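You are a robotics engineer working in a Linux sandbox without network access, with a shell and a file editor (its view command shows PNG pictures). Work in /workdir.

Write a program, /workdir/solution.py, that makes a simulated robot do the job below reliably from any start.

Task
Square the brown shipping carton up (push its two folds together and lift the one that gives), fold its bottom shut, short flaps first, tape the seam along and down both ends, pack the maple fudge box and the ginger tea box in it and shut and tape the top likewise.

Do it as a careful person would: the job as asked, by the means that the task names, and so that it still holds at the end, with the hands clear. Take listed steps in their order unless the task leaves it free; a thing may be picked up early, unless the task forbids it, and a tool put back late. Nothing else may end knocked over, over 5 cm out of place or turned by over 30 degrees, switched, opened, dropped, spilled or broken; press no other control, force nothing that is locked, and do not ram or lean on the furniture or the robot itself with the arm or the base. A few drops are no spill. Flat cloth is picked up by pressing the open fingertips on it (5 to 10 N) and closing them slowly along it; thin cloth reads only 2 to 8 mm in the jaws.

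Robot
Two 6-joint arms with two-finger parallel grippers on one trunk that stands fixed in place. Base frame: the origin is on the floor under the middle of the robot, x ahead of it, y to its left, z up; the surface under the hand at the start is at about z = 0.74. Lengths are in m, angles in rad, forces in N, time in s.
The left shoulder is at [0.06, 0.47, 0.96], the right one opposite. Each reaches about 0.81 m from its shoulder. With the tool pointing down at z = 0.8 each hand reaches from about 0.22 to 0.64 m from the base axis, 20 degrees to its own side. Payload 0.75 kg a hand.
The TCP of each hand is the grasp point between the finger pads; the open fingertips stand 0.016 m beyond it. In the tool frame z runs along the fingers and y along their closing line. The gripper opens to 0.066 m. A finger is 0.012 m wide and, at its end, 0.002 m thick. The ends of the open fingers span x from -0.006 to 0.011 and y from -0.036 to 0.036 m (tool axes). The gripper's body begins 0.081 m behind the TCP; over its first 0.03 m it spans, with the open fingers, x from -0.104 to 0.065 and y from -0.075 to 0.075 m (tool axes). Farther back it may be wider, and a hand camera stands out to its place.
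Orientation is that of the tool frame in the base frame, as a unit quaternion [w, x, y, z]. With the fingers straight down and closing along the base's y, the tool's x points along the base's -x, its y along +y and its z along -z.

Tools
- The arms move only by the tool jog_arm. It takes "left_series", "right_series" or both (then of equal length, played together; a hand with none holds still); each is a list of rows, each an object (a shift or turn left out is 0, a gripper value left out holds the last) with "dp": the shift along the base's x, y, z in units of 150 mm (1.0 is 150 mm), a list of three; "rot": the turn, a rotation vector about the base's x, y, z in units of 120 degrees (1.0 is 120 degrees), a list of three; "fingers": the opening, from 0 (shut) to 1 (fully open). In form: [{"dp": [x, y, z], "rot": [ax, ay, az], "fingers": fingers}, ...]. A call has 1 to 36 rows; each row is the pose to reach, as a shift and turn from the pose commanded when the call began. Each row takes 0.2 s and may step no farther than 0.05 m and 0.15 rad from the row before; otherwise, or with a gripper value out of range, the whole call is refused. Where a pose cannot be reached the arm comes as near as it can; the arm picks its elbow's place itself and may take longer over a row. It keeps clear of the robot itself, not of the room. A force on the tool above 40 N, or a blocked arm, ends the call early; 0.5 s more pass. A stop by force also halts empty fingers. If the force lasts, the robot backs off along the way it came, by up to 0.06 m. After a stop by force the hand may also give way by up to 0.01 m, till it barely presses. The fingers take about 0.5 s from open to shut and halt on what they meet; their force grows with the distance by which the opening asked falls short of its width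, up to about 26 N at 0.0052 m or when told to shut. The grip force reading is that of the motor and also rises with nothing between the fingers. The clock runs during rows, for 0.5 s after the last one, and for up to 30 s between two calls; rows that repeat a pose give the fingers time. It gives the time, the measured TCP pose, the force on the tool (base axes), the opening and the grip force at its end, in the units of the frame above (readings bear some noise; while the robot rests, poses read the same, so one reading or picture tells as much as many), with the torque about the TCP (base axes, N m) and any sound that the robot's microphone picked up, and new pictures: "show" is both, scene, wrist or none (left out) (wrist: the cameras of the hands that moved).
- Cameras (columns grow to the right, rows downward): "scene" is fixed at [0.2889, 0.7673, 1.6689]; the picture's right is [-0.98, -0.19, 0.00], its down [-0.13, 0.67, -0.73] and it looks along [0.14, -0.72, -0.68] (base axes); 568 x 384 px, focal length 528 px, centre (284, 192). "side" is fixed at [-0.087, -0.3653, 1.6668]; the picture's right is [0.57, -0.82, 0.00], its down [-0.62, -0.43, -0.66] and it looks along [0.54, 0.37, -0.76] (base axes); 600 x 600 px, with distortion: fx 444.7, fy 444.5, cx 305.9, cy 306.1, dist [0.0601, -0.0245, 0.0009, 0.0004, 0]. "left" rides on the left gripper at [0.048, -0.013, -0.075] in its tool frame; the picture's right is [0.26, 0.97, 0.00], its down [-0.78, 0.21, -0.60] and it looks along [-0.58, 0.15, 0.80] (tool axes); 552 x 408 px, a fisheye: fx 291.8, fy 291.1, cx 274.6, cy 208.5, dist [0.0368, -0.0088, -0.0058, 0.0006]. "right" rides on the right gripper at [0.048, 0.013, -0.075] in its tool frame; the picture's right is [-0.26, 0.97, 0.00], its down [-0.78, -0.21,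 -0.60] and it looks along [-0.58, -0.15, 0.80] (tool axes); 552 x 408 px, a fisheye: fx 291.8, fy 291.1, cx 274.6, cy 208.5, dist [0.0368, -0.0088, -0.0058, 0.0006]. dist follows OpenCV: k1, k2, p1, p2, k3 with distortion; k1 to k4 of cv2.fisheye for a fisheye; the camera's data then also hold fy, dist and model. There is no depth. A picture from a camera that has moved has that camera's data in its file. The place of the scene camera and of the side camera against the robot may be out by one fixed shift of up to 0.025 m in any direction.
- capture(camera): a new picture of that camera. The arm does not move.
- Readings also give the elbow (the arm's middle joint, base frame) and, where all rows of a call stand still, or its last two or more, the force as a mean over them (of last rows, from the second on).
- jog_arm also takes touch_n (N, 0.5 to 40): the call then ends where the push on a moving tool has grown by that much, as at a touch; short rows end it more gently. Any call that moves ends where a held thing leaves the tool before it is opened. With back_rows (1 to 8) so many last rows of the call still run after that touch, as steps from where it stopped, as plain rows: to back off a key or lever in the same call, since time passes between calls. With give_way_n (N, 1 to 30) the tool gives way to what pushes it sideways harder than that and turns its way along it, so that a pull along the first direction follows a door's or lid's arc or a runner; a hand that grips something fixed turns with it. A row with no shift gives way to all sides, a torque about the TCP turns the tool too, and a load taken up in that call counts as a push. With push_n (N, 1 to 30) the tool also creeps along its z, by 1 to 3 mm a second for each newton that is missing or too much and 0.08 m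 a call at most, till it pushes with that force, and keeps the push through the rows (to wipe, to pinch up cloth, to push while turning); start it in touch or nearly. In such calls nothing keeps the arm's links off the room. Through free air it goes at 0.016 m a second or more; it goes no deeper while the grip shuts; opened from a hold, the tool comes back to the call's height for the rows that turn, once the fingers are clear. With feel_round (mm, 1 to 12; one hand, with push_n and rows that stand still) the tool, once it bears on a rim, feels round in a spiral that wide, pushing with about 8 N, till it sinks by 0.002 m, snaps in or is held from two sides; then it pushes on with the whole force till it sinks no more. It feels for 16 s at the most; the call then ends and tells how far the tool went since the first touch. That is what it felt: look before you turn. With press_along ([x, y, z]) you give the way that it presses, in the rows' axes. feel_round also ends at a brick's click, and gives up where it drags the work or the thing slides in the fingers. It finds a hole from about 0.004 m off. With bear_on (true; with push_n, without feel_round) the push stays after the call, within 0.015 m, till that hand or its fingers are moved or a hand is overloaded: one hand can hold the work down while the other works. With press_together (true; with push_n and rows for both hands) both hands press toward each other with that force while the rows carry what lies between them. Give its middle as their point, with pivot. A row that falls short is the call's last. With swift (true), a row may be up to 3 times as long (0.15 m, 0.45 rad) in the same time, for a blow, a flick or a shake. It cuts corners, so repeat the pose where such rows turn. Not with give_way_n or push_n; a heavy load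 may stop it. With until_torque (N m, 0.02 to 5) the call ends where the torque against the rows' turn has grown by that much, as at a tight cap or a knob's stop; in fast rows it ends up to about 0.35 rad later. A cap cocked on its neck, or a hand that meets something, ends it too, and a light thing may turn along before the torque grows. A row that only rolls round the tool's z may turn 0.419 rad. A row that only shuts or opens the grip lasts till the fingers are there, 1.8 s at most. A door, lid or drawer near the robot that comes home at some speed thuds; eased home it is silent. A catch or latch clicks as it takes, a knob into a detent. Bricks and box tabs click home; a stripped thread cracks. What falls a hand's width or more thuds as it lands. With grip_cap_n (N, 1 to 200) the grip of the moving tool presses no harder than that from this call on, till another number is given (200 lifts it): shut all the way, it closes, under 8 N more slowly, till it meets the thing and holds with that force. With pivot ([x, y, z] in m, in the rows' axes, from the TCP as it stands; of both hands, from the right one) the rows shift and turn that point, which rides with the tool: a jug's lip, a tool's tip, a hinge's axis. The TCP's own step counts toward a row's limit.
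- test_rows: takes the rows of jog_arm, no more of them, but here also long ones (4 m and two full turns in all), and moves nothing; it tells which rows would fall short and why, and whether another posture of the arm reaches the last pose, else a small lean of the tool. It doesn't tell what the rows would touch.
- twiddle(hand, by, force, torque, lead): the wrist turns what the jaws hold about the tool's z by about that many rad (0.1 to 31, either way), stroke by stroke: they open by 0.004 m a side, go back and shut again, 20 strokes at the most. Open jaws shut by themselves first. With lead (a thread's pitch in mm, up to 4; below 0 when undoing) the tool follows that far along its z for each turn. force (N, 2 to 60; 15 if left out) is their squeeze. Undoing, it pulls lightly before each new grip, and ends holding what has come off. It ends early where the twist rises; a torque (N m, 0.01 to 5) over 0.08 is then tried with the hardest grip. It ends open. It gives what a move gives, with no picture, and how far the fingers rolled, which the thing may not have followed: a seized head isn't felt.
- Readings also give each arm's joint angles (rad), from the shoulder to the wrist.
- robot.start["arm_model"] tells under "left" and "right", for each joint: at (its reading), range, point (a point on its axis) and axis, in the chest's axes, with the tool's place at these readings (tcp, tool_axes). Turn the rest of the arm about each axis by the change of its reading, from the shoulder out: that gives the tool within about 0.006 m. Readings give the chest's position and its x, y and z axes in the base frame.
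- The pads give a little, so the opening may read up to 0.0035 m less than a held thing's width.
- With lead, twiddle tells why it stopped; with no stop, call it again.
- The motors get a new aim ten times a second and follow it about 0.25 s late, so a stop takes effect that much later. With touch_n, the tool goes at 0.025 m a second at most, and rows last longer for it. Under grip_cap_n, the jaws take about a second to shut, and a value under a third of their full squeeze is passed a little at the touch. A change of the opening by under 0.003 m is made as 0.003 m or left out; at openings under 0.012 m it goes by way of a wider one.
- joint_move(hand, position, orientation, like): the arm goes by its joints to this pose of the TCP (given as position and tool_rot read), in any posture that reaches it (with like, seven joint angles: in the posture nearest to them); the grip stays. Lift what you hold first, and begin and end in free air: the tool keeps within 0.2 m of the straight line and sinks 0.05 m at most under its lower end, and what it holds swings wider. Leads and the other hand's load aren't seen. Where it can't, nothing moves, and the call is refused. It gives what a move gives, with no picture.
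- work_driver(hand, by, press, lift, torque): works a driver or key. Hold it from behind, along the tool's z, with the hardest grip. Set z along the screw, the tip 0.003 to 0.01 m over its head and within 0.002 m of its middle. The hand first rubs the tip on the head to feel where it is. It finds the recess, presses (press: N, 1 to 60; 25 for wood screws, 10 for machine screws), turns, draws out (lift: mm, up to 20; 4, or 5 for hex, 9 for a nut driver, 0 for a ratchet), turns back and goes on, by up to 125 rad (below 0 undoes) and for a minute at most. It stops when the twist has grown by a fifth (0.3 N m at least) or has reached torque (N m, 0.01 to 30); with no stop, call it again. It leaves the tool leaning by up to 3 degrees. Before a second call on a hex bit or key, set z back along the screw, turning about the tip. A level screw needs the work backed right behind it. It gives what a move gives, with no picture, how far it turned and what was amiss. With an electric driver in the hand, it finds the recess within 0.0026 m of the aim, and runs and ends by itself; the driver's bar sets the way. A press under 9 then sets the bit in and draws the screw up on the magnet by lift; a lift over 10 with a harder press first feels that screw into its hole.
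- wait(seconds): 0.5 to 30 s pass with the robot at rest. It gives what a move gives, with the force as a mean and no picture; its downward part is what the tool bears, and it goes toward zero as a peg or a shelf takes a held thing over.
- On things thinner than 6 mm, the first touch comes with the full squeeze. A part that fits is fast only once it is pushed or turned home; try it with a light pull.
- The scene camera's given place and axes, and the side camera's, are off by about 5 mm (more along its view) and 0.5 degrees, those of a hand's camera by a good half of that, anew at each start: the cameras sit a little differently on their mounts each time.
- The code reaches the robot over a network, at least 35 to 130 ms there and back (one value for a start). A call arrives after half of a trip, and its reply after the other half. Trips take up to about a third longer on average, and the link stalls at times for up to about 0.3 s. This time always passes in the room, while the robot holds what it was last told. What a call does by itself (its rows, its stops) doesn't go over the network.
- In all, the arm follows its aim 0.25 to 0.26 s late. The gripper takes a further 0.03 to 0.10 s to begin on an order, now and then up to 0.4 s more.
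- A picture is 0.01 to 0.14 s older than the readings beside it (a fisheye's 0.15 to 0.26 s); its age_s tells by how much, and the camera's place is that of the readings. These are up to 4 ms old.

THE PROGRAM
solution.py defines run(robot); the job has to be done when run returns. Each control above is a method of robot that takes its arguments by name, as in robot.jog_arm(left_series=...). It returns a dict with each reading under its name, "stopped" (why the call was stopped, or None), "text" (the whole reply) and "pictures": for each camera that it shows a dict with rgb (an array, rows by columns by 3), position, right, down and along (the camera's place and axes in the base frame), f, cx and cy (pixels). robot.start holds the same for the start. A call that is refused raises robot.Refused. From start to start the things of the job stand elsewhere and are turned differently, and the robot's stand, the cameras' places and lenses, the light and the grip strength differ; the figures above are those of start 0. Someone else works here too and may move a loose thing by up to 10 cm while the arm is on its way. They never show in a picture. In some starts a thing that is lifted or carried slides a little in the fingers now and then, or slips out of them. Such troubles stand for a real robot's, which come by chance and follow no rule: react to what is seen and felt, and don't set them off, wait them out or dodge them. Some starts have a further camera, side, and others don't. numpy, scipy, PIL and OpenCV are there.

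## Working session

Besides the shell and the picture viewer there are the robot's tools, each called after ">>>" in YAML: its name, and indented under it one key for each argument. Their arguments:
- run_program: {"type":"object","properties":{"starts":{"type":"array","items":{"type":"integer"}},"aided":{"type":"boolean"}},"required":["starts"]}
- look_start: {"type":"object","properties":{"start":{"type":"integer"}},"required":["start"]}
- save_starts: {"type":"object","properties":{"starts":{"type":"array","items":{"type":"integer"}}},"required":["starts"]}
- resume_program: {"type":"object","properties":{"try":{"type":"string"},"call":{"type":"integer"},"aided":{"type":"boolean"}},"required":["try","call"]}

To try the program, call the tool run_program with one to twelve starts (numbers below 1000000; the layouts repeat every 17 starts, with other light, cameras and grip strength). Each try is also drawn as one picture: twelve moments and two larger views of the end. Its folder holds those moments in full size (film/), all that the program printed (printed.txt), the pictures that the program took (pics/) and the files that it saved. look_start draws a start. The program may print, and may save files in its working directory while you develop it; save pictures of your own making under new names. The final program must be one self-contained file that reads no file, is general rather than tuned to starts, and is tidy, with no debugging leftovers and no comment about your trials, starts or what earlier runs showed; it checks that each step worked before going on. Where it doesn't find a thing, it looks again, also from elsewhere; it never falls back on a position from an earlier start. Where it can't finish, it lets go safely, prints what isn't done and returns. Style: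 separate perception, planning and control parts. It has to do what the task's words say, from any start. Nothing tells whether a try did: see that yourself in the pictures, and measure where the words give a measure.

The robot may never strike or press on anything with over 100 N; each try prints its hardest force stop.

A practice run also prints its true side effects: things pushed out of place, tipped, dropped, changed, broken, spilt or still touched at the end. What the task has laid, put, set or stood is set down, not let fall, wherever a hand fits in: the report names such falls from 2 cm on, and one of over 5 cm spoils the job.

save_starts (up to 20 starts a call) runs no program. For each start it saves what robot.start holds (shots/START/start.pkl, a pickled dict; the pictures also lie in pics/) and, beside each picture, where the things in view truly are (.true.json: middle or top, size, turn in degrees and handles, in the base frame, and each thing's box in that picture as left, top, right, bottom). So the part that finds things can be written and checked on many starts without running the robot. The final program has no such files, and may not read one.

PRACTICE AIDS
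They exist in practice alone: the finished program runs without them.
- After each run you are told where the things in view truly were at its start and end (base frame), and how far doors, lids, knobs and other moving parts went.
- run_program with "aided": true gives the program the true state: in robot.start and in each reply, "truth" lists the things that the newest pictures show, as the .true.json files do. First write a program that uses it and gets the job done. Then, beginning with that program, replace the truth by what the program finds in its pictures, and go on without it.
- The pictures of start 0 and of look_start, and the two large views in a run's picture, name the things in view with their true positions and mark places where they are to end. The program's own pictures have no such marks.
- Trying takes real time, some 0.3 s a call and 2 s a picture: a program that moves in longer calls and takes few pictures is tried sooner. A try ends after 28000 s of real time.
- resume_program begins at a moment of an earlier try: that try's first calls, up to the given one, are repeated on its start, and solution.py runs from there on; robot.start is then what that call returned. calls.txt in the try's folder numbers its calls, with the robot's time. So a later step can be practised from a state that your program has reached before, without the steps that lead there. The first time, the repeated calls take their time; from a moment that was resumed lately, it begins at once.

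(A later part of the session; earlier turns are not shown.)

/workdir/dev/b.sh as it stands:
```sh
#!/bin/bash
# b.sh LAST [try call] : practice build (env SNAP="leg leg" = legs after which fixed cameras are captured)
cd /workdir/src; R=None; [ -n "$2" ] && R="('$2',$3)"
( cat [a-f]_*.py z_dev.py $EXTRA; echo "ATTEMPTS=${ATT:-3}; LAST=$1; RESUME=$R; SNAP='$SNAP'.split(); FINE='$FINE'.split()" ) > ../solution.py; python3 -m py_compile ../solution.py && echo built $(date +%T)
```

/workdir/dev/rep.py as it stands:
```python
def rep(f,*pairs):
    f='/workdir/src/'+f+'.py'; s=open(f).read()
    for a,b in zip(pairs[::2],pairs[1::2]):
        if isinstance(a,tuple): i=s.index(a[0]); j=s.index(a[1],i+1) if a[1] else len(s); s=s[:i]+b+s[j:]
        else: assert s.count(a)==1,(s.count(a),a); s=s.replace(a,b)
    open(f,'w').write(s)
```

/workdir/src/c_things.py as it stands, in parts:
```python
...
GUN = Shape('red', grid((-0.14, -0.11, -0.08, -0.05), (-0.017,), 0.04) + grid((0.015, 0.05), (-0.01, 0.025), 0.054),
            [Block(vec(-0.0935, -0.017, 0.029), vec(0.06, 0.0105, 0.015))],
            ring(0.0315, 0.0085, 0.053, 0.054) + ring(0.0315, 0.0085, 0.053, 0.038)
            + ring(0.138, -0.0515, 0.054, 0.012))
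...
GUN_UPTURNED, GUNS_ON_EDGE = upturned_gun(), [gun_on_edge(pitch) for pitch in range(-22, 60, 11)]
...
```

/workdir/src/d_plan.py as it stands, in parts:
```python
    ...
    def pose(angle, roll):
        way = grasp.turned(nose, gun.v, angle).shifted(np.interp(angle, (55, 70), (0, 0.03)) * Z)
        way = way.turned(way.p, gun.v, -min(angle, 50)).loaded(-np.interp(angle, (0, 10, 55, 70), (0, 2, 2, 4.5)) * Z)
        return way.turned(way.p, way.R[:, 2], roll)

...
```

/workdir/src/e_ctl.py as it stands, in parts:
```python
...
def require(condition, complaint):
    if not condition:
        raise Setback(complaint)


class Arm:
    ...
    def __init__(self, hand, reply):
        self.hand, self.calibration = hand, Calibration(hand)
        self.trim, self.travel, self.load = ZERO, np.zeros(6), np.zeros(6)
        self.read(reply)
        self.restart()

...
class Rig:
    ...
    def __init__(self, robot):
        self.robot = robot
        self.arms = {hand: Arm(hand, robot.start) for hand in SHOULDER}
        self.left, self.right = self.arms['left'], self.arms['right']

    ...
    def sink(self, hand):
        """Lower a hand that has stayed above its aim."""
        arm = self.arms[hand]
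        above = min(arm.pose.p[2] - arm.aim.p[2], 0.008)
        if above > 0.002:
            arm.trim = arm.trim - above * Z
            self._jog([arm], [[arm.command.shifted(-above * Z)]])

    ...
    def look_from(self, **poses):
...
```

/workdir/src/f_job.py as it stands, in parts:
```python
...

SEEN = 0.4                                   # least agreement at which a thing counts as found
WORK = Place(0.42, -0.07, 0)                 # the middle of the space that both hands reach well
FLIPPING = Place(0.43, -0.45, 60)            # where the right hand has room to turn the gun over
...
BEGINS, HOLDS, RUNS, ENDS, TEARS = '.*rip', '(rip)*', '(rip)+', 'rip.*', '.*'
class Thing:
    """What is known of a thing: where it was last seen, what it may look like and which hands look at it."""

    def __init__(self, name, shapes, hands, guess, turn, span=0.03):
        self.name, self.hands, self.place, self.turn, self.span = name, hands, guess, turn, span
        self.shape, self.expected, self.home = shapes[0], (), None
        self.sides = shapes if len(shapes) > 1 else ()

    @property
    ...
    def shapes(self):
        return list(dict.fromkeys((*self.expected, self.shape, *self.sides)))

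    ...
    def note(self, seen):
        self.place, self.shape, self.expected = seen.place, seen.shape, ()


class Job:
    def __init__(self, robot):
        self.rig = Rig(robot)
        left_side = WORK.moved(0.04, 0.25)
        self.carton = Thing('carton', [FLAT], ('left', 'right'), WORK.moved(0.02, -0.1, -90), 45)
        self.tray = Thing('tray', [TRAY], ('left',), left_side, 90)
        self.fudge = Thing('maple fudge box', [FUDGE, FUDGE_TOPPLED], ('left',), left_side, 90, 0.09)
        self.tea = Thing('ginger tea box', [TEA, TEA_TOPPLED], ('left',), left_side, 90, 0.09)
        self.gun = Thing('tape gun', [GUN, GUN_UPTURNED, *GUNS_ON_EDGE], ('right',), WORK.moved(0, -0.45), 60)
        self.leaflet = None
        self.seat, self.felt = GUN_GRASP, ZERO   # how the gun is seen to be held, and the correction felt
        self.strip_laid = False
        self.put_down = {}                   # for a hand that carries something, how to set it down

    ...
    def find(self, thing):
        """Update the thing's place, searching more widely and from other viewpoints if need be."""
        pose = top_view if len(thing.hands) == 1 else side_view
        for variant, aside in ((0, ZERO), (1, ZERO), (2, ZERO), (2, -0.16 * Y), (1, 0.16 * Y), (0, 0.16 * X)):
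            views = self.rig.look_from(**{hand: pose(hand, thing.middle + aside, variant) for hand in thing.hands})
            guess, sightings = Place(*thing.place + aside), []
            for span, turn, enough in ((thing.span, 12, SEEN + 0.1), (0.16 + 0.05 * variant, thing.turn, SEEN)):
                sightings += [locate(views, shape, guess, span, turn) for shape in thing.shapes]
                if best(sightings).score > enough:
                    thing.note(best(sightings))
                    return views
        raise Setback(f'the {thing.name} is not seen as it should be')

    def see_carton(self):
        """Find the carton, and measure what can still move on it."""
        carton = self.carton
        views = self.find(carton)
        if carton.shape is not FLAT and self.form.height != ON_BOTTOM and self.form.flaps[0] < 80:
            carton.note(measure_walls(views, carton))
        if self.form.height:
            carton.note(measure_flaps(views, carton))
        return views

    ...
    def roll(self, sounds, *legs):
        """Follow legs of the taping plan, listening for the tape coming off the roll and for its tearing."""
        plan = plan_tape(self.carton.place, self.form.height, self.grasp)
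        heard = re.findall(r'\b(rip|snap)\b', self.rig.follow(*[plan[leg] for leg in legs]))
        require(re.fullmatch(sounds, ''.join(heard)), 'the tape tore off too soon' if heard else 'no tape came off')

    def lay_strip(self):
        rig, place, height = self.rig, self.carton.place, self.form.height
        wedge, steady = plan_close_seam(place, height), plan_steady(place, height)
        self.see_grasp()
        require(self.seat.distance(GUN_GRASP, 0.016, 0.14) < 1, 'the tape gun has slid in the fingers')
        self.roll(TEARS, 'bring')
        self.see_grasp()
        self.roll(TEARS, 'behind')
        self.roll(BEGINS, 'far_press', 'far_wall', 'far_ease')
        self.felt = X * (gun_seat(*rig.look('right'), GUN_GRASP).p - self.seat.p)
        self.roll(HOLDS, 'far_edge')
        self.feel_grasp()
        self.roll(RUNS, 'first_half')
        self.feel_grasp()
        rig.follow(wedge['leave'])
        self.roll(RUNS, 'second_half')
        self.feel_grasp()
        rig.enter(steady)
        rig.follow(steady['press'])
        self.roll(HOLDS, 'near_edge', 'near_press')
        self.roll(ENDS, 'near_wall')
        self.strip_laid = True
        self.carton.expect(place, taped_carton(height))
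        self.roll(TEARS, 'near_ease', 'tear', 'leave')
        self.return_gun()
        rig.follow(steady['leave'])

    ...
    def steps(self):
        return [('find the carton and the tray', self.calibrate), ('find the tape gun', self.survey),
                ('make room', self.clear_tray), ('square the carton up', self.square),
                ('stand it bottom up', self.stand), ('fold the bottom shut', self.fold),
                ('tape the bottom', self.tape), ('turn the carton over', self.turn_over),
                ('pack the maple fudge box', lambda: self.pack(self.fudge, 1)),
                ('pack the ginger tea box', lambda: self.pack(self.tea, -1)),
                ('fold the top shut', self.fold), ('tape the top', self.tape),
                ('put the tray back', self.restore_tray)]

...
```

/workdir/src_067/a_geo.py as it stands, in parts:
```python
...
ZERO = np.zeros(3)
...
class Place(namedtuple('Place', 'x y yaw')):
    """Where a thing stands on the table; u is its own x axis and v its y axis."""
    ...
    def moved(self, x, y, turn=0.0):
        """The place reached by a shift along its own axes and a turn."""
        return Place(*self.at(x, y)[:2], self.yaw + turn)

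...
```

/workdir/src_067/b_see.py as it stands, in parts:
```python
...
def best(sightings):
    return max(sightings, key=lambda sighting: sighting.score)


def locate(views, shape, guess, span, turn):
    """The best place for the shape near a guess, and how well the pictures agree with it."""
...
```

```bash
cd /workdir; cat src/e_ctl.py; cat src/z_dev.py
```

```text
# =====================================================================================
# Control: following plans with soft, lagging arms
# =====================================================================================

JOINT_STIFFNESS = vec(65, 190, 220, 70, 150, 15)
GENTLE_GRIP, FULL_GRIP = 10, 200


class Setback(Exception):
    """A step did not come out as planned."""


def require(condition, complaint):
    if not condition:
        raise Setback(complaint)


class Arm:
    """One arm's readings and calibration, and the commands that bring its soft joints to a pose."""

    def __init__(self, hand, reply):
        self.hand, self.calibration = hand, Calibration(hand)
        self.trim, self.travel, self.load = ZERO, np.zeros(6), np.zeros(6)
        self.read(reply)
        self.restart()

    def read(self, reply):
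        w, x, y, z = reply[self.hand + '_tool_rot']
        self.reading = Way(vec(*reply[self.hand + '_position']), Rotation.from_quat([x, y, z, w]).as_matrix())
        self.q = inverse(self.hand, self.reading, np.delete(reply[self.hand + '_joint angles'], 2))
        self.gap = reply[self.hand + '_finger_gap']

    def restart(self):
        """Go on from where the arm has got to."""
        self.command, self.aim, self.q_aim = self.reading, self.pose, self.q + self.calibration.joints
        self.load = np.zeros(6)

    @property
    def pose(self):
        return self.calibration.pose(self.q)

    def _give(self):
        """How far the joints stay from their command, from friction, weight and the expected load."""
        q = self.q_aim
        fore = rot_y(q[1] + q[2])
        twist = fore @ rot_z(SENSE[self.hand] * q[3])
        tool = HAND * (twist @ rot_y(q[4]))[:, 2]
        moment = np.cross(tool, -Z)
        upper, lower = (rot_y(q[1]) @ UPPER_ARM)[0], FOREARM * fore[0, 2]
        droop = vec(0, 0, 0, 65 * moment @ fore[:, 2], 22 * moment @ twist[:, 1], 0)
        rising = vec(-1.2, 4.5, 2, -3, -4, -2.5)
        falling = vec(1.2, 70 * upper + 66 * lower + 27 * tool[0], 55 * lower + 4 * tool[0], 3, 4, 2.5)
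        friction = (rising + falling + self.travel * (rising - falling)) / 2
        return (droop + friction) / 1000 + jacobian(self.hand, q).T @ self.load / JOINT_STIFFNESS

    def order(self, way, near=None):
        """The pose to command so that the tool arrives at `way`."""
        q = inverse(self.hand, self.calibration.on_arm(way.shifted(self.trim)), self.q_aim if near is None else near)
        self.travel = np.clip(self.travel + (q - self.q_aim) / 0.002, -1, 1)
        self.q_aim, self.aim = q, way
        return forward(self.hand, q - self.calibration.joints - self._give()).opened(way.grip)

    def steps_to(self, way, leg):
        change = 0 if way.load is None else norm(way.load[:3] - self.load[:3]) / 2.01
        return int(np.ceil(max(1, change, self.aim.distance(way, leg.step, leg.turn))))

    def rows_to(self, way, count):
        start, load = self.aim, self.load
        end_load = load if way.load is None else np.pad(way.load, (0, 6 - len(way.load)))
        rows = []
        for t in np.arange(1, count + 1) / count:
            self.load = load + t * (end_load - load)
            rows.append(self.order(start.toward(way, t)))
        return rows


class Rig:
    """Both arms and their cameras."""

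    def __init__(self, robot):
        self.robot = robot
        self.arms = {hand: Arm(hand, robot.start) for hand in SHOULDER}
        self.left, self.right = self.arms['left'], self.arms['right']

    def call(self, tool, **arguments):
        try:
            reply = getattr(self.robot, tool)(**arguments)
        except self.robot.Refused as refusal:
            raise Setback(f'the robot refused a move ({refusal})') from refusal
        if 'left_position' in reply:
            for arm in self.arms.values():
                arm.read(reply)
        return reply

    def _jog(self, arms, rows, **options):
        """Send rows, each a commanded pose per arm, in as many calls as it takes; returns the replies' text."""
        fine, last = [], [arm.command for arm in arms]
        for row in rows:
            count = int(max(a.distance(b, 0.048, 0.145) for a, b in zip(last, row))) + 1
            fine += [[a.toward(b, (i + 1) / count) for a, b in zip(last, row)] for i in range(count)]
            last = row
        text = ''
        while fine:
            series = {arm.hand + '_series': [] for arm in arms}
            for count, row in enumerate(fine[:36], 1):
                for arm, way in zip(arms, row):
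                    entry = dict(dp=((way.p - arm.command.p) / 0.15).tolist(),
                                 rot=(rotvec(way.R @ arm.command.R.T) / rad(120)).tolist())
                    series[arm.hand + '_series'].append(entry if way.grip is None else dict(entry, fingers=float(way.grip)))
                if any(arm.command.distance(way, np.inf, 2.0) > 1 for arm, way in zip(arms, row)):
                    break
            reply = self.call('jog_arm', **series, **options)
            fine, text = fine[count:], text + reply['text'] + '\n'
            for arm, way in zip(arms, row):
                arm.command = way
            if reply['stopped'] or 'out of reach' in reply['text']:
                for arm in arms:
                    arm.restart()
                raise Setback(f"a move ended early ({reply['stopped'] or 'out of reach'})")
        return text

    def follow(self, *legs, **options):
        text = ''
        for leg in legs:
            arms, paths = zip(*[(arm, path) for arm, path in zip((self.left, self.right), leg) if path])
            rows = []
            for i in range(max(map(len, paths))):
                ways = [path[min(i, len(path) - 1)] for path in paths]
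                count = max(arm.steps_to(way, leg) for arm, way in zip(arms, ways))
                rows += zip(*[arm.rows_to(way, count) for arm, way in zip(arms, ways)])
            text += self._jog(arms, rows, **options)
            for _ in range(leg.settle):
                self._settle(arms)
        return text

    def _settle(self, arms):
        astray = [arm for arm in arms if norm(arm.aim.p - arm.pose.p) > 0.0015]
        for arm in astray:
            arm.trim = np.clip(arm.trim + 0.8 * (arm.aim.p - arm.pose.p), -0.015, 0.015)
        if astray:
            self._jog(astray, [[arm.order(arm.aim) for arm in astray]])

    def skim(self, hand):
        """Raise a fingertip that has stuck on the table until it slides on to its aim."""
        arm = self.arms[hand]
        for _ in range(3):
            if norm((arm.aim.p - arm.pose.p)[:2]) > 0.01:
                arm.trim = arm.trim + 0.0015 * Z
                self._jog([arm], [[arm.command.shifted(0.0015 * Z)]])

    def sink(self, hand):
        """Lower a hand that has stayed above its aim."""
        arm = self.arms[hand]
        above = min(arm.pose.p[2] - arm.aim.p[2], 0.008)
        if above > 0.002:
            arm.trim = arm.trim - above * Z
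            self._jog([arm], [[arm.command.shifted(-above * Z)]])

    def rise(self, *hands):
        """Lift the hands straight out of the work."""
        ways = {hand: raised(hand, self.arms[hand].aim) for hand in hands}
        ways = {hand: [way] for hand, way in ways.items() if way.p[2] > self.arms[hand].aim.p[2] + 0.055}
        if ways:
            self.follow(Leg(**ways, step=0.035))

    def withdraw(self, hand):
        """Loosen the fingers, draw them back from whatever they touch and lift the hand."""
        arm = self.arms[hand]
        loose = arm.pose.opened(min(1, (arm.gap + 0.02) / OPENING)).loaded()
        self.follow(Leg(**{hand: [loose] * 4 + [loose.backed(0.04)]}, step=0.012))
        self.rise(hand)

    def swing_to(self, hand, path):
        """Go by the joints to the path's first pose, in the posture that suits the whole path."""
        arm = self.arms[hand]
        if arm.aim.distance(path[0], 0.002, 0.01) < 1 and len(path) == 1:
            return
        self.rise(hand)
        q = posture(hand, path, arm.q)[0]
        arm.trim, arm.load = ZERO, np.zeros(6)
        command = arm.order(path[0].opened(None), q)
        x, y, z, w = Rotation.from_matrix(command.R).as_quat().tolist()
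        try:
            reply = self.call('joint_move', hand=hand, position=command.p.tolist(), orientation=[w, x, y, z],
                              like=np.insert(q - arm.calibration.joints, 2, 0).tolist())
            if reply['stopped']:
                raise Setback(f"a move ended early ({reply['stopped']})")
        except Setback:
            arm.restart()
            raise
        arm.command = command

    def enter(self, plan, *later):
        """Come down from above to the plan's `hover` leg, in postures that suit the later plans too."""
        for hand in SHOULDER:
            if getattr(plan['hover'], hand):
                path = [way for each in (plan, *later) for leg in each.values() for way in getattr(leg, hand)]
                self.swing_to(hand, [raised(hand, path[0])] + path)
        self.follow(plan['hover'])

    def look(self, *hands):
        self.call('wait', seconds=0.5)
        return [View(self.call('capture', camera=hand)['pictures'][hand], self.arms[hand]) for hand in hands]

    def look_from(self, **poses):
        self.rise(*poses)
        for hand, way in poses.items():
            self.swing_to(hand, [way])
        shut = {hand: [way] * 3 for hand, way in poses.items() if self.arms[hand].gap < 0.064}
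        if shut:
            self.follow(Leg(**shut))
        return self.look(*poses)


# ---------------- practice harness (not part of the final program) ----------------
import pickle, time, sys, traceback, copy
_log=open('log.txt','w')
def say(*a): _log.write(' '.join(map(str,a))+'\n'); _log.flush()
ii=lambda v:'('+','.join(str(int(round(x))) for x in v)+')'
mm=lambda v:ii(1000*np.asarray(v))
class Spy:
    def __init__(s,r): s.__dict__.update(r=r,n=0,T={},fresh=set(),t=0,start=r.start,Refused=r.Refused,pics=open('views.pkl','wb'),npic=0,job=None)
    def __getattr__(s,k):
        def g(**kw):
            r=getattr(s.r,k)(**kw); s.n+=1; s.t=r.get('time',s.t)
            if k in('jog_arm','joint_move'): s.fresh=set()
            for t in r.get('truth') or []: nm=t['name'].replace('brown shipping carton ',''); s.T[nm]=t; s.fresh.add(nm)
            if k=='capture' and kw['camera'] in SHOULDER:
                h=kw['camera']; p=dict(r['pictures'][h]); p['rgb']=cv2.imencode('.png',p['rgb'])[1]
                pickle.dump((s.n,h,(lambda a:(tuple(a.reading),a.q,a.gap))(s.job.rig.arms[h]),p,s.job.rig.arms[h].calibration.values,dict(s.T)),s.pics); s.pics.flush()
            ex=[l for l in r['text'].split('\n') if not l.startswith(('left_','right_','chest','time','right joints','left joints','stops so far'))]
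            if ex and k!='capture': say('    !',s.n,' | '.join(ex)[:160])
            s.last=r; return r
        return g
def plain(o):
    if isinstance(o,Place): return ('P',tuple(o))
    if isinstance(o,Way): return ('W',tuple(o))
    if isinstance(o,Block): return ('B',tuple(o))
    if isinstance(o,Form): return ('F',tuple(o))
    for k in('FLAT','TRAY','FUDGE','TEA','GUN','LEAFLET','GUN_UPTURNED','TEA_TOPPLED','FUDGE_TOPPLED',*['GUNS_ON_EDGE[%d]'%i for i in range(len(GUNS_ON_EDGE))]):
        if o is eval(k): return ('G',k)
    if isinstance(o,(Thing,Shape,Arm,Calibration)): return ('O',type(o).__name__,{k:plain(v) for k,v in o.__dict__.items()})
    if isinstance(o,(list,tuple)): return ('L',[plain(v) for v in o])
    return ('V',o)
def unplain(o):
    if o[0]=='O': x=object.__new__(globals()[o[1]]); x.__dict__.update({k:unplain(v) for k,v in o[2].items()}); return x
    return {'P':lambda v:Place(*v),'W':lambda v:Way(*v),'B':lambda v:Block(*v),'F':lambda v:Form(*v),'G':eval,'L':lambda v:[unplain(i) for i in v],'V':lambda v:v}[o[0]](o[1])
def cstate(S):
    T=S.T
    try:
        o=(vec(*T['front bottom flap']['pivot'])+T['front top flap']['pivot'])/2; u=vec(*T['back wall']['pivot'])-T['left wall']['pivot']; f=lambda k:T[k]['now'] if k in T else -99
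        old=sum(k not in S.fresh for k in('front bottom flap','front top flap','back wall','left wall'))
        S.prev,last=S.__dict__.get('cur'),None; S.cur='C%s az%.0f w%d b%s t%s%s'%(mm((o+T['back wall']['centre'])/2),azimuth(u),f('left wall'),*[ii([f(k+e) for k in('left','right','front','back')]) for e in(' bottom flap',' top flap')],'?' if old>2 else ''); return '' if S.cur.strip('?')==(S.prev or '').strip('?') else S.cur.replace('(0,0,0,0)','')
    except KeyError: return ''
def spy_on(S):
    names={}; G=globals()
    def named(f):
        def g(*a):
            r=f(*a)
            for p in([r] if isinstance(r,dict) else []):
                for k,l in p.items(): names[id(l)]=(k,l)
            return r
        return g
    for k in [k for k in G if k.startswith('plan_')]: G[k]=named(G[k])
    fo=Rig.follow
    def follow(self,*legs,**kw):
        t=''
        for l in legs:
            nm=S.leg=names.get(id(l),('',))[0]
            try: t+=fo(self,l,**kw)
            finally:
                if nm:
                    if nm in SNAP: S.capture(camera='scene'); S.capture(camera='side') if 'side' in S.start['pictures'] else 0
                    g=S.T.get('red tape gun'); a=self.right; sl=''
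                    if g and 'red tape gun' in S.fresh and 'right' in S.job.put_down and a.gap>.018:
                        Gm=a.pose.R@GUN_GRASP.R.T; sl='slip'+mm(Gm.T@(vec(*g['centre'])-a.pose.p)+GUN_GRASP.p)+mm(GUN_GRASP.p-S.job.grasp.p)+'%.1f'%deg(rotvec(S.job.seat.R@GUN_GRASP.R.T)[1])
                    if nm!='hover': say('   ',S.n,nm,*['%s%sg%.1f'%(a.hand[0],mm(a.pose.p-a.aim.p),1e3*a.gap) for a,p in zip((self.left,self.right),l) if p],cstate(S),sl,*['F%s%.0f'%(h[0],norm(S.last[h+'_force'])) for h in SHOULDER if norm(S.last.get(h+'_force',0))>24])
        return t
    jg=Rig._jog; jf=open('joints.pkl','wb')
    def jog(self,arms,rows,**kw):
        k=dict(f.split(':') for f in FINE).get(S.__dict__.get('leg',''))
        if k and len(rows)>int(k):
            t=''
            for i in range(0,len(rows),int(k)):
                t+=jog(self,arms,rows[i:i+int(k)],**kw); say('      .',S.n,i,*['%s%s e%sg%.1f'%(a.hand[0],mm(a.pose.p+a.pose.R@TIP),mm(a.reading.p-a.command.p),1e3*a.gap) for a in arms],cstate(S))
                if S.leg in SNAP: S.capture(camera='scene')
            return t
        t=jg(self,arms,rows,**kw)
        for a in arms: pickle.dump((S.n,S.__dict__.get('leg',''),a.hand,inverse(a.hand,a.command,a.q),a.q,a.travel,a.load,a._give(),a.gap,a.trim,len(rows)),jf)
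        jf.flush(); return t
    Rig._jog=jog; Rig.follow=follow; lo=locate; po=posture; ag=agreement; rf=refine
    def loc(views,shape,guess,span,turn):
        s=lo(views,shape,guess,span,turn)
        S.seen.append((s,span))
        if shape.colour=='white': told(s,span)
        return s
    S.seen=[]; fi=Job.find
    def find(self,*a):
        S.seen=[]
        try: return fi(self,*a)
        finally: S.seen and told(*max(S.seen,key=lambda x:x[0].score))
    Job.find=find
    def told(s,span):
        shape=s.shape; say('  see','w%d'%shape.form.wall if shape.form else '',S.n,shape.colour,'%.2f'%span,mm(s.place[:2]),'%.1f s%.2f'%(s.place.yaw,s.score),cstate(S) if shape.colour=='brown' else ['edge']*(shape in GUNS_ON_EDGE)+['over']*(shape in(GUN_UPTURNED,TEA_TOPPLED,FUDGE_TOPPLED))+[(mm(t['centre']),t['yaw'],t.get('tilt')) for k,t in S.T.items() if dict(green='tray',red='gun',orange='fudge',purple='tea box',white='leaf')[shape.colour] in k])
        return s
    def pos(hand,path,near):
        q,m=po(hand,path,near); r=max(reach(hand,w) for w in path)
        if m<.05 or r>.595: say('  posture',hand,ii(deg(q)),'margin %.2f reach %.3f'%(m,r))
        return q,m
    def ref(views,shape,place):
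        p=rf(views,shape,place)
        if sys._getframe(1).f_code.co_name=='still_there': say('   approach',S.n,mm(p.p-place.p)[:-3]+')','%.1f'%(p.yaw-place.yaw),ii([100*ag(v,shape,p) for v in views]))
        return p
    def meas(f):
        def g(views,seen,**a):
            s=f(views,seen,**a); say('   meas',mm(s.place[:2]),'%.1f s%.2f w%d'%(s.place.yaw,s.score,s.shape.form.wall),ii(s.shape.form.flaps)); return s
        return g
    tc=tape_cover
    def tcov(*a): r=tc(*a); 0<r<1 and say('   cover %.2f'%r); return r
    tl=tail_cover
    def tlcov(*a): r=tl(*a); say('   tail',S.n,'%d %.1f'%(a[3],r)); return r
    G.update(tail_cover=tlcov)
    def prn(t): say('SETBACK',S.n,t); S.capture(camera='scene')
    G.update(measure_walls=meas(measure_walls),measure_flaps=meas(measure_flaps),tape_cover=tcov,print=prn)
    G.update(locate=loc,posture=pos,refine=ref)
def run(robot):
    S=Spy(robot); spy_on(S); job=S.job=Job(S); first=0; out=open('state.pkl','wb')
    if RESUME:
        f=open('/workdir/runs/%s/state.pkl'%RESUME[0],'rb')
        while S.n<RESUME[1]: S.n,first,st,arms,S.T=pickle.load(f)
        job.__dict__.update({k:unplain(v) for k,v in st.items()})
        for h in arms: job.rig.arms[h].__dict__.update(unplain(arms[h]).__dict__); job.rig.arms[h].read(robot.start)
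    for i,(name,step) in list(enumerate(job.steps()))[first:]:
        pickle.dump((S.n,i,{k:plain(v) for k,v in job.__dict__.items() if k!='rig'},{h:plain(a) for h,a in job.rig.arms.items()},S.T),out); out.flush()
        say('STEP',i,name,'call',S.n,'t %.0f cpu %.0f'%(S.t,time.process_time()))
        if i>LAST: break
        try:
            if not job.attempt(name,step): say('FAIL'); break
        except Exception as e: say('FAIL',traceback.format_exc()[-700:]); S.capture(camera='scene'); break
        if i==0:
            for a in job.rig.arms.values(): say('  cal',ii(10*deg(a.calibration.joints)),mm(a.calibration.values[6:]))
    say('END t %.0f'%S.t)
```

```bash
cd /workdir; cat src/c_things.py; sed -n '/^def agreement/,/^def calibrate/p' src/b_see.py
```

```text
# ---- The things of the job, each in its own axes with z from the table up ----

# The carton's state: the angle between its walls and, once it stands, its middle's height and its flaps' angles.
Form = namedtuple('Form', 'wall height flaps', defaults=(None, (0, 0, 0, 0)))


def grid(xs, ys, z):
    return [(x, y, z) for x in xs for y in ys]


def flat_carton():
    """The folded carton about its middle, x from its left fold to its right one."""
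    def top(x, y):
        return x - 0.185, y, min(0.0122, 0.007 + 0.035 * x)

    marks = [(top(0.15, a), top(0.15, b), True) for a, b in ((-0.118, -0.055), (-0.042, 0.042), (0.055, 0.118))]
    for side in (-1, 1):
        for start, end, crease, fold in ((0.008, 0.144, 0.047, 0.002), (0.156, 0.362, 0.0505, 0.368)):
            marks += [(top(start, side * crease), top(end, side * crease), True),
                      (top(start, side * (crease + 0.0762)), top(end, side * (crease + 0.0762)), False),
                      (top(fold, side * 0.055), top(fold, side * 0.12), False)]
    return Shape('brown', grid((-0.15, -0.08, 0, 0.08, 0.15), (-0.09, 0, 0.09), 0.01), [], marks, Form(2))


def treat_box(size, colour):
    half = vec(*size) / 2
    spots = grid(np.linspace(-0.8, 0.8, 4) * half[0], (0.009 - half[1], half[1] - 0.009), size[2] + 0.004)
    return Shape(colour, spots, [Block(vec(0, 0, half[2] + 0.004), half)])


FLAT = flat_carton()
TRAY = Shape('green', grid((-0.092, 0.092), np.linspace(-0.12, 0.12, 5), 0.004)
             + grid((-0.04, 0.04), (-0.12, 0.12), 0.004), [Block(vec(0, 0, 0.0055), vec(0.105, 0.135, 0.0055))])
FUDGE, FUDGE_TOPPLED = treat_box((0.135, 0.048, 0.072), 'orange'), treat_box((0.135, 0.072, 0.048), 'orange')
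TEA, TEA_TOPPLED = treat_box((0.125, 0.052, 0.070), 'purple'), treat_box((0.125, 0.070, 0.052), 'purple')


def polygon(corners):
    return [(a, b, False) for a, b in zip(corners, np.roll(corners, 1, 0))]


def ring(x, y, z, radius):
    angles = np.linspace(0, 360, int(radius / 0.0015), endpoint=False)
    return polygon([vec(x, y, z) + radius * heading(angle) for angle in angles])


def leaflet():
    """The leaning instruction sheet with its boldest drawings, about the middle of its foot."""
    sheet = np.array([X, between(31, Z, Y)]) / 1000
    box = np.array([(5, 78), (36, 103), (97, 80), (97, 54), (69, 28), (6, 51)])
    outlines = ([(-215, -3), (215, -3), (215, 302), (-215, 302)], box, box - (104, 0),
                [(-199, 232), (-114, 200), (-114, 140), (-199, 173)], [(109, 30), (201, 30), (201, 91), (109, 91)])
    spots = [(x, s) for x in (-160, -60, 40, 140) for s in (12, 125, 262)]
    return Shape('white', spots @ sheet, [], [mark for corners in outlines for mark in polygon(corners @ sheet)])


LEAFLET = leaflet()
GUN = Shape('red', grid((-0.14, -0.11, -0.08, -0.05), (-0.017,), 0.04) + grid((0.015, 0.05), (-0.01, 0.025), 0.054),
            [Block(vec(-0.0935, -0.017, 0.029), vec(0.06, 0.0105, 0.015))],
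            ring(0.0315, 0.0085, 0.053, 0.054) + ring(0.0315, 0.0085, 0.053, 0.038)
            + ring(0.138, -0.0515, 0.054, 0.012))


def upturned_gun():
    """The gun lying on its roll, with its side plate uppermost."""
    plate = np.array([(-45, 35, 49), (-49, -20, 49), (59, -17, 56), (138, 52, 62), (136, 61, 62)]) / 1000
    roll = [mark for radius in (0.038, 0.054) for mark in ring(0.03, -0.005, 0.052, radius) if mark[0][1] < -0.02]
    spots = grid((-0.14, -0.12, -0.1, -0.08), (0.017,), 0.03) + grid((0.02, 0.04), (-0.03,), 0.052)
    handle = Block(vec(-0.1015, 0.017, 0.021), vec(0.052, 0.0105, 0.015), rot_y(-0.07))
    return Shape('red', spots, [handle], polygon(plate) + roll)


def gun_on_edge(pitch):
    """The gun standing on the rim of its roll, about that roll, with its plate on the y side."""
    R = rot_y(rad(pitch)) @ rot(X * rad(90))

    def placed(points):
        return (np.array(points) - (0.0315, 0.0085, 0.029)) @ R.T + 0.054 * Z

    rims = [(*placed(mark[:2]), False) for z in (0.005, 0.053) for mark in ring(0.0315, 0.0085, z, 0.054)]
    plate = placed([(-0.045, -0.035, 0), (0.136, -0.061, 0)])
    centre, half, _ = GUN.blocks[0]
    return Shape('red', placed(grid((-0.14, -0.11, -0.08, -0.05), (-0.017,), 0.029)), [Block(placed(centre), half, R)],
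                 [mark for mark in rims if mark[0][2] > 0.06] + [(*plate, False)])


GUN_UPTURNED, GUNS_ON_EDGE = upturned_gun(), [gun_on_edge(pitch) for pitch in range(-22, 60, 11)]

BOARD, FLAP = 0.0035, 0.0755
END, SIDE = 0.112, 0.0765                    # from the carton's middle to its short and long walls
END_RIM, SIDE_RIM = 0.047, 0.0505            # from its middle up to their flaps' creases
LID = SIDE_RIM + BOARD / 2                   # from its middle up to the shut top
ON_FLAPS, ON_BOTTOM = SIDE_RIM + FLAP, LID   # height of its middle when it stands so
WALLS = ((-X, END, END_RIM, SIDE), (X, END, END_RIM, SIDE), (-Y, SIDE, SIDE_RIM, END), (Y, SIDE, SIDE_RIM, END))
OPEN, CREASED, SHUT = (0, 0, 0, 0), (87, 87, 42, 42), (90, 90, 90, 90)


def panel(edge, along, length, across, half_width):
    """A piece of board that extends from the middle of one of its edges."""
    return Block(edge + along * length / 2, vec(length / 2, half_width, 1e-4),
                 np.c_[along, across, np.cross(along, across)])


def lying_tube(angle):
    """The flat carton with its short walls raised to the given angle."""
    rise = between(angle, X, Z)
    foot = vec(-0.185, 0, BOARD / 2)
    top = foot + 2 * SIDE * rise
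    blocks = [panel(corner, X, 2 * END, Y, ON_FLAPS) for corner in (foot, top)]
    blocks += [panel(corner, rise, 2 * SIDE, Y, END_RIM + FLAP) for corner in (foot, foot + 2 * END * X)]
    creases = [(top + (0.005, y, 0.002), top + (0.22, y, 0.002), True) for y in (-SIDE_RIM, SIDE_RIM)]
    return Shape('brown', top + grid((0.03, 0.11, 0.19), (-0.09, 0, 0.09), 0), blocks, creases, Form(angle))


def standing_carton(height, flaps, wall=90):
    """The carton with x along its seam; blocks 0-3 are the upper flaps, folded by the given angles."""
    across = heading(wall)
    upper, walls = [], []
    for angle, (out, distance, rim, half) in zip(flaps, WALLS):
        foot = distance * (out[0] * X + out[1] * across)
        along = out[0] * across - out[1] * X
        flap = between(angle, Z, np.cross(Z, along))
        upper.append(panel(foot + (height + rim) * Z, flap, FLAP + BOARD / 2, along, half - 0.003))
        walls.append(panel(foot, Z, height + rim, along, half))
    spots = grid((-0.1, 0, 0.1), (-0.07, 0.07), height + LID)
    return Shape('brown', spots, upper + walls, form=Form(wall, height, flaps))


def taped_carton(height):
    top = height + LID
    box = Block(vec(0, 0, top / 2), vec(END + BOARD / 2, SIDE + BOARD / 2, top / 2))
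    return Shape('brown', grid((-0.1, 0, 0.1), (-0.07, 0.07), top), [box], form=Form(90, height, SHUT))


def carton_shape(form):
    if form.height:
        return standing_carton(form.height, form.flaps, form.wall)
    return lying_tube(form.wall) if form.wall > 6 else FLAT


def measure_walls(views, seen):
    form = seen.shape.form
    return best(fit(views, carton_shape(form._replace(wall=form.wall + more)), seen.place) for more in range(-4, 5, 2))


def measure_flaps(views, seen, least=0):
    """The sighting with the long flaps at the angles seen; one that does not show keeps the angle expected."""
    form, angles = seen.shape.form, np.arange(least, 91, 2)
    if tape_cover(views, seen.place, form.height):
        return fit(views, taped_carton(form.height), seen.place)

    def evidence(view, shape, flap):
        edges = shape.edges(view, seen.place)
        borne, shown = support(view, edges, seen.place)
        return (borne - 0.35 * shown)[edges.part == flap].sum()

    for i in (2, 3):
        forms = [form._replace(flaps=(*form.flaps[:i], angle, *form.flaps[i + 1:])) for angle in angles]
        scores = [sum(evidence(view, shape, i) for view in views) for shape in map(carton_shape, forms)]
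        form = forms[np.argmax(scores + 2 * np.exp(-((angles - form.flaps[i]) / 10) ** 2))]
    return fit(views, carton_shape(form), seen.place)


def short_flap_down(view, place, height):
    """Whether the dark finger that holds the nearer short flap down shows above that flap."""
    lines = [grid([x], np.linspace(0, 0.04, 15), height + END_RIM + z) for x, z in ((-0.05, 0.018), (-0.1, 0))]
    finger, flap = sample(view.hsv, view.project(place.world(lines)))[..., 2]
    return finger.min() < 0.6 * np.median(flap)


def tape_cover(views, place, height):
    """The share of a flat lid's seam with tape on both its sides; tape is more vivid than the board."""
    lid = np.reshape(grid(np.linspace(-0.095, 0.095, 20), (-0.055, -0.007, 0.007, 0.055), height + LID), (20, 4, 3))
    taped = []
    for view in views:
        pixels = view.project(place.world(lid))
        saturation = sample(view.hsv, pixels)[..., 1]
        bare = np.median(saturation[:, [0, 3]])
        taped.append(((saturation > bare + 0.1) & (sample(view.free, pixels) > 0))[:, 1:3].all(1))
    return np.any(taped, 0).mean() if np.all(taped, 0).mean() > 0.4 else 0.0


def tail_cover(view, place, height, end):
    """The share of an end wall's upper half that has tape down its middle."""
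    wall = [[(end * (END + BOARD / 2), y, height + z) for y in (-0.055, -0.045, -0.007, 0.007, 0.045, 0.055)]
            for z in np.linspace(0.004, 0.038, 10)]
    saturation = sample(view.hsv, view.project(place.world(wall)))[..., 1]
    return np.mean(saturation[:, 2:4].mean(1) > np.median(saturation[:, [0, 1, 4, 5]], 1) + 0.05)


def red_outline(margin):
    """Points about the gun's middle that lie by this margin outside the edges of its red handle and hub."""
    sides = grid(np.linspace(-0.13, -0.075, 8), -0.0158 + (0.0106 + margin) * vec(-1, 1), 0.013)
    end = grid([-0.0345 + 2 * margin], np.linspace(-0.021, -0.013, 12), 0.014)
    hub = [vec(0.026, 0.0095, 0.025) + (0.038 + 2.5 * margin) * heading(angle) for angle in range(0, 360, 15)]
    return np.array(sides + end + hub)


def gun_seat(view, grasp):
    """The tool's pose in the held gun's axes, which may have slid and swivelled away from the planned grasp."""
    red, green, blue = cv2.split(view.rgb)
    redness = ((red - 2 * green + blue) / (red + green + blue + 30)).clip(0, 0.16)
    random, slips = np.random.default_rng(0), np.zeros((1, 4))
    for margin, spread in ((0.003, 1), (0.002, 0.3), (0.001, 0.12), (0.0007, 0.05), (0.0007, 0.02)):
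        slips = random.choice(slips, 3000) + random.normal(size=(3000, 4)) * spread * (0.015, 0, 0.01, 0.1)
        points, axes = grasp.p + slips[:, None, :3], Rotation.from_rotvec(slips[:, 3:] * Y).as_matrix() @ grasp.R
        inside, outside = (sample(redness, view.project_held((red_outline(m) - points) @ axes))
                           for m in (-margin, margin))
        slips = slips[np.argsort((outside - inside).mean(1) + 0.05 * abs(slips[:, 3]))[:30]]
    slip = slips.mean(0)
    return Way(grasp.p + slip[:3], rot_y(slip[3]) @ grasp.R)
def agreement(view, shape, place):
    """The share (0..1) of the model's edges that the picture bears out."""
    borne, shown = support(view, shape.edges(view, place), place)
    return borne.sum() / max(shown.sum(), 0.6 * len(shown), 8)


def refine(views, shape, place):
    for width in (5, 3, 2):
        found = [view.match(shape.edges(view, place), place, width) for view in views]

        def residuals(x):
            return np.concatenate([robust(view.misfit(m, Place(*x)), m.weights, width / 3)
                                   for view, m in zip(views, found)] + [(x - place) * (50, 50, 0.2)])

        place = Place(*least_squares(residuals, place, x_scale=(0.002, 0.002, 1), max_nfev=8).x)
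    return place


def candidates(view, shape, guess, span, turn):
    """The few places within span (m) and turn (degrees) of the guess that best suit the picture."""
    random = np.random.default_rng(0)
    edges = shape.edges(view, guess, guess.at(0, 0, 3) if turn > 50 else None)
    chosen = random.permutation(len(edges.points))[:90]
    colour, texture = view.coloured(shape.colour), blur(view.grain, 10)

    def turned(points, places):
        c, s = np.cos(rad(places[:, 2:])), np.sin(rad(places[:, 2:]))
        x, y, z = points.T
        return np.float32(np.stack([c * x - s * y, s * x + c * y, z + 0 * c], -1))

    def placed(points, places):
        return turned(points, places) + np.float32(places * (1, 1, 0) + TABLE * Z)[:, None]

    def tint(places):
        pixels = view.project(placed(shape.spots, places))
        return sample(colour, pixels).mean(1) / sample(view.free, pixels).mean(1).clip(0.6)

    def outline(places, grain):
        pixels, along = view.project_edges(placed(edges.points[chosen], places),
                                           turned(edges.tangents[chosen], places))
        g, c, s = sample(grain, pixels), along[..., 0], along[..., 1]
        return ((g[..., 0] * (c * c - s * s) + g[..., 1] * 2 * c * s).mean(1)
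                / sample(view.free, pixels).mean(1).clip(0.7))

    cell = vec(0.008, 0.008, deg(0.008 / norm(edges.points[:, :2], axis=1).mean()))
    extent = vec(span, span, turn)
    places = guess + random.uniform(-1, 1, (int(np.prod(2 * extent / cell).clip(2000, 60000)), 3)) * extent
    for sigma in (4.0, 2.5, 1.5):
        grain = blur(view.grain, sigma) - texture
        scores = np.concatenate([tint(part) * outline(part, grain)
                                 for part in np.array_split(places, len(places) // 2000 + 1)])
        ranked, kept = places[np.argsort(-scores)[:3000]], []
        while len(ranked) and len(kept) < 6 * sigma - 5:
            kept.append(ranked[0])
            ranked = ranked[norm((ranked - ranked[0]) / cell, axis=1) > 1.2]
        places = np.repeat(kept, 200, 0) + random.normal(size=(200 * len(kept), 3)) * cell * sigma / 8
    return [Place(*place) for place in kept], tint(np.array(kept))


def fit(views, shape, place):
    place = refine(views, shape, place)
    return Sighting(np.mean([agreement(view, shape, place) for view in views]), place, shape)


def best(sightings):
    return max(sightings, key=lambda sighting: sighting.score)


def locate(views, shape, guess, span, turn):
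    """The best place for the shape near a guess, and how well the pictures agree with it."""
    sightings = []
    for view in views:
        for place, tint in zip(*candidates(view, shape, guess, span, turn)):
            seen = fit(views, shape, place)
            sightings.append(seen._replace(score=seen.score * min(1.0, tint / 0.7)))
    return best(sightings)


def calibrate(arms, views, sightings):
```

```bash
cd /workdir; cat dev/rep.py; cat dev/sum.sh; ls runs | tail -20; cat dev/x_drop.py
```

```text
def rep(f,*pairs):
    f='/workdir/src/'+f+'.py'; s=open(f).read()
    for a,b in zip(pairs[::2],pairs[1::2]):
        if isinstance(a,tuple): i=s.index(a[0]); j=s.index(a[1],i+1) if a[1] else len(s); s=s[:i]+b+s[j:]
        else: assert s.count(a)==1,(s.count(a),a); s=s.replace(a,b)
    open(f,'w').write(s)
#!/bin/bash
# sum.sh [tail lines] [regex of lines to keep] : short digest of each try of the last run
cd /workdir/runs; p=$(ls -d */ | tail -1 | cut -d_ -f1); date +%T
for d in ${p}_*; do echo "== $d $(grep STEP $d/log.txt | tail -1)"; grep -E "${2:-posture|stopped|thud|out of reach|SETBACK}" $d/log.txt | cut -c1-170; if grep -q FAIL $d/log.txt; then echo ..; tail -${1:-6} $d/log.txt | sed 's/ b(90,90,90,90)//' | cut -c1-170; fi; done
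066_start13
066_start2
066_start3
066_start6
066_start8
066_start9
067_start0
067_start1
067_start10
067_start12
067_start13
067_start2
067_start6
067_start9
068_start1
068_start11
068_start14
068_start15
068_start5
068_start7

# practice only: let things fall on purpose to exercise the recoveries
_steps=Job.steps
def drop_steps(self):
    rig=self.rig; rnd=np.random.default_rng(int(abs(rig.left.reading.p[0])*1e6))
    def once(f):
        done=[]
        def g():
            if not done: f(); done.append(1)
        return g
    def gdrop():
        gun=self.gun; tp=plan_tape(self.taping_place(),rnd.choice([ON_FLAPS,ON_BOTTOM]),GUN_GRASP); self.fetch_gun()
        plan=self.approach(gun,lambda:plan_take_gun(gun.place),tp); self.grasp_gun(plan,.0235); rig.follow(plan['slide'],plan['lift'],plan['hang'])
        a=rig.right.aim; b=tp['bring'].right[0]; t=rnd.uniform(0,.6)
        try: rig.follow(Leg(right=[a.toward(b,t)]+[a.toward(b,t+.1*i).opened(.55) for i in range(4)]))
        except Setback as e: say('   drop',str(e)[:60])
        self.put_down['right']=lambda:0; self.let_go()
    def bdrop(box,roll):
        self.see_box(box)
        plan=self.approach(box,lambda:plan_pack(box.place,box.shape,WORK.moved(-.02,.09,-90),1)); rig.follow(plan['lower']); rig.follow(plan['grasp'],grip_cap_n=GENTLE_GRIP)
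        a=rig.left.aim; mid=self.tray.place.p+(0,0,.08); b=a.shifted(rnd.uniform(.1,.2)*Z) if not roll else a.shifted(.05*Z).turned(a.p,a.R[:,0],roll*rnd.choice([-1,1]))
        try: rig.follow(Leg([a.shifted(.05*Z),within_reach('left',b)]+[within_reach('left',b.shifted(.015*i*(Z-.3*Y))).opened(1) for i in range(5)]),grip_cap_n=FULL_GRIP)
        except Setback as e: say('   drop',str(e)[:60])
        self.let_go()
    def bfix(box):
        self.see_box(box)
        if box.fallen_over: self.right_box(box)
    def both():
        for box in(self.fudge,self.tea): box.place=box.home=self.tray.place; self.see_box(box)
    def soft(f):
        def g(): self.attempt('x',f)
        return g
    o=_steps(self)[:5]+[('boxes',both)]
    for i,(box,roll) in enumerate(((self.fudge,0),(self.tea,0),(self.fudge,38),(self.tea,40))):
        o+=[('bdrop',soft(once(lambda box=box,roll=roll:bdrop(box,roll)))),('bfix',soft(lambda box=box:bfix(box)))]
    for i in range(3): o+=[('gdrop',once(gdrop)),('gfix',self.fetch_gun)]
    return o
Job.steps=drop_steps
```

```bash
cd /workdir; grep -n -A25 "STEP 12" runs/067_start13/log.txt | cut -c1-170; grep -n -A14 "STEP 2" runs/067_start13/log.txt | cut -c1-170
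```

```text
227:STEP 12 put the tray back call 502 t 907 cpu 47
228-  see  505 green 0.03 (461,389) 32.1 s0.88 [('(460,386)', -147.0)]
229-   approach 510 (-1,-2) -0.0 (46)
230-    ! 511 stopped in row 9 (left hand): the force on the tool passed its limit at 40 N (the readings are from after the stop); the commanded pose is now the measured 
231-    511 pinch l(0,0,0)g3.8  
232-SETBACK 511 Setback while trying to put the tray back: a move ended early (stopped in row 9 (left hand): the force on the tool passed its limit at 40 N (the readings 
233-  see w90 521 brown 0.03 (438,-72) -3.9 s0.68 
234-   cover 1.00
235-   meas (439,-72) -3.9 s0.68 w90 (90,90,90,90)
236-  see  524 green 0.03 (461,387) 31.7 s0.88 [('(460,385)', -148.0)]
237-   approach 529 (-1,-2) -0.1 (44)
238-    530 pinch l(-1,-2,2)g3.8  
239-    531 slide l(1,14,2)g3.8  
240-    532 leave l(-2,-1,0)g26.7  
241-  see  537 green 0.03 (507,214) 33.2 s0.90 [('(507,212)', -146.0)]
242-END t 960
7:STEP 2 make room call 58 t 69 cpu 14
8-  see  61 green 0.03 (502,198) 32.6 s0.88 [('(501,196)', -147.0)]
9-   approach 65 (-1,-2) 0.1 (36)
10-    66 pinch l(1,0,2)g3.8 C(463,-184,746) az-59 w2 b t 
11-    67 slide l(2,-11,2)g3.8  
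12-    68 leave l(-1,1,-1)g26.9  
13-  see  73 green 0.03 (461,389) 32.2 s0.86 [('(460,386)', -147.0)]
14-STEP 3 square the carton up call 73 t 97 cpu 15
15-  see w2 78 brown 0.03 (465,-183) -59.3 s0.78 
16-   approach 85 (0,0) -0.2 (15,43)
17-    86 press l(0,1,0)g19.1 r(1,0,2)g19.9  
18-    87 slide l(2,1,0)g19.3 r(4,-2,3)g19.3 C(438,-165,746) az-83 w2 b t 
19-    88 leave l(2,1,2)g19.7 r(0,0,0)g19.9 C(438,-165,746) az-84 w2 b t 
20-  see w2 95 brown 0.03 (440,-164) -84.1 s0.77 
21-   approach 102 (0,1) 0.3 (14,41)
```

```bash
cd /workdir/dev; cat > /tmp/e.py <<'EOF'
from rep import rep
rep('f_job',
'''    def __init__(self, name, shapes, hands, guess, turn, span=0.03):
        self.name, self.hands, self.place, self.turn, self.span = name, hands, guess, turn, span
        self.shape, self.expected, self.home = shapes[0], (), None
        self.sides = shapes if len(shapes) > 1 else ()
''','''    def __init__(self, name, shapes, hands, guess, turn, span=0.03, unlikely=()):
        self.name, self.hands, self.place, self.turn, self.span = name, hands, guess, turn, span
        self.shape, self.expected, self.home = shapes[0], (), None
        self.sides, self.unlikely = shapes if len(shapes) > 1 else (), unlikely
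''',
"        return list(dict.fromkeys((*self.expected, self.shape, *self.sides)))","        return self.sides or (*self.expected, self.shape)",
"""Thing('tape gun', [GUN, GUN_UPTURNED, *GUNS_ON_EDGE], ('right',), WORK.moved(0, -0.45), 60)""",
"""Thing('tape gun', [GUN, GUN_UPTURNED], ('right',), WORK.moved(0, -0.45), 60, unlikely=GUNS_ON_EDGE)""",
("        pose = top_view if len","    def see_carton"),
'''        pose = top_view if len(thing.hands) == 1 else side_view
        least, searched = SEEN + 0.07 * bool(thing.unlikely), []
        for variant, aside in ((0, ZERO), (1, ZERO), (2, ZERO), (2, -0.16 * Y), (1, 0.16 * Y), (0, 0.16 * X)):
            views = self.rig.look_from(**{hand: pose(hand, thing.middle + aside, variant) for hand in thing.hands})
            guess, sightings = Place(*thing.place + aside), []
            for span, turn, enough in ((thing.span, 12, SEEN + 0.1), (0.16 + 0.05 * variant, thing.turn, least)):
                sightings += [locate(views, shape, guess, span, turn) for shape in thing.shapes]
                if best(sightings).score > enough:
                    thing.note(best(sightings))
                    return views
            searched += views
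        sightings = [locate(searched, shape, thing.place, 0.25, 180) for shape in thing.unlikely if thing.home]
        require(sightings and best(sightings).score > GLIMPSED, f'the {thing.name} is not seen as it should be')
        thing.note(best(sightings))
        return searched

''',
"""SEEN = 0.4                                   # least agreement at which a thing counts as found
""","""SEEN, GLIMPSED = 0.4, 0.25                   # least agreement for a thing found in one look, or in a whole search
""",
"""        self.roll(HOLDS, 'near_edge', 'near_press')
""","""        self.roll(HOLDS, 'near_edge')
        rig.sink('right')
        self.roll(HOLDS, 'near_press')
""",
"""('put the tray back', self.restore_tray)]""","""('put the tray back', self.restore_tray), ('put the tape gun back', self.fetch_gun)]""")
EOF
PYTHONPATH=. python3 /tmp/e.py && ATT=5 ./b.sh 13
```

```text
built 02:18:49
```

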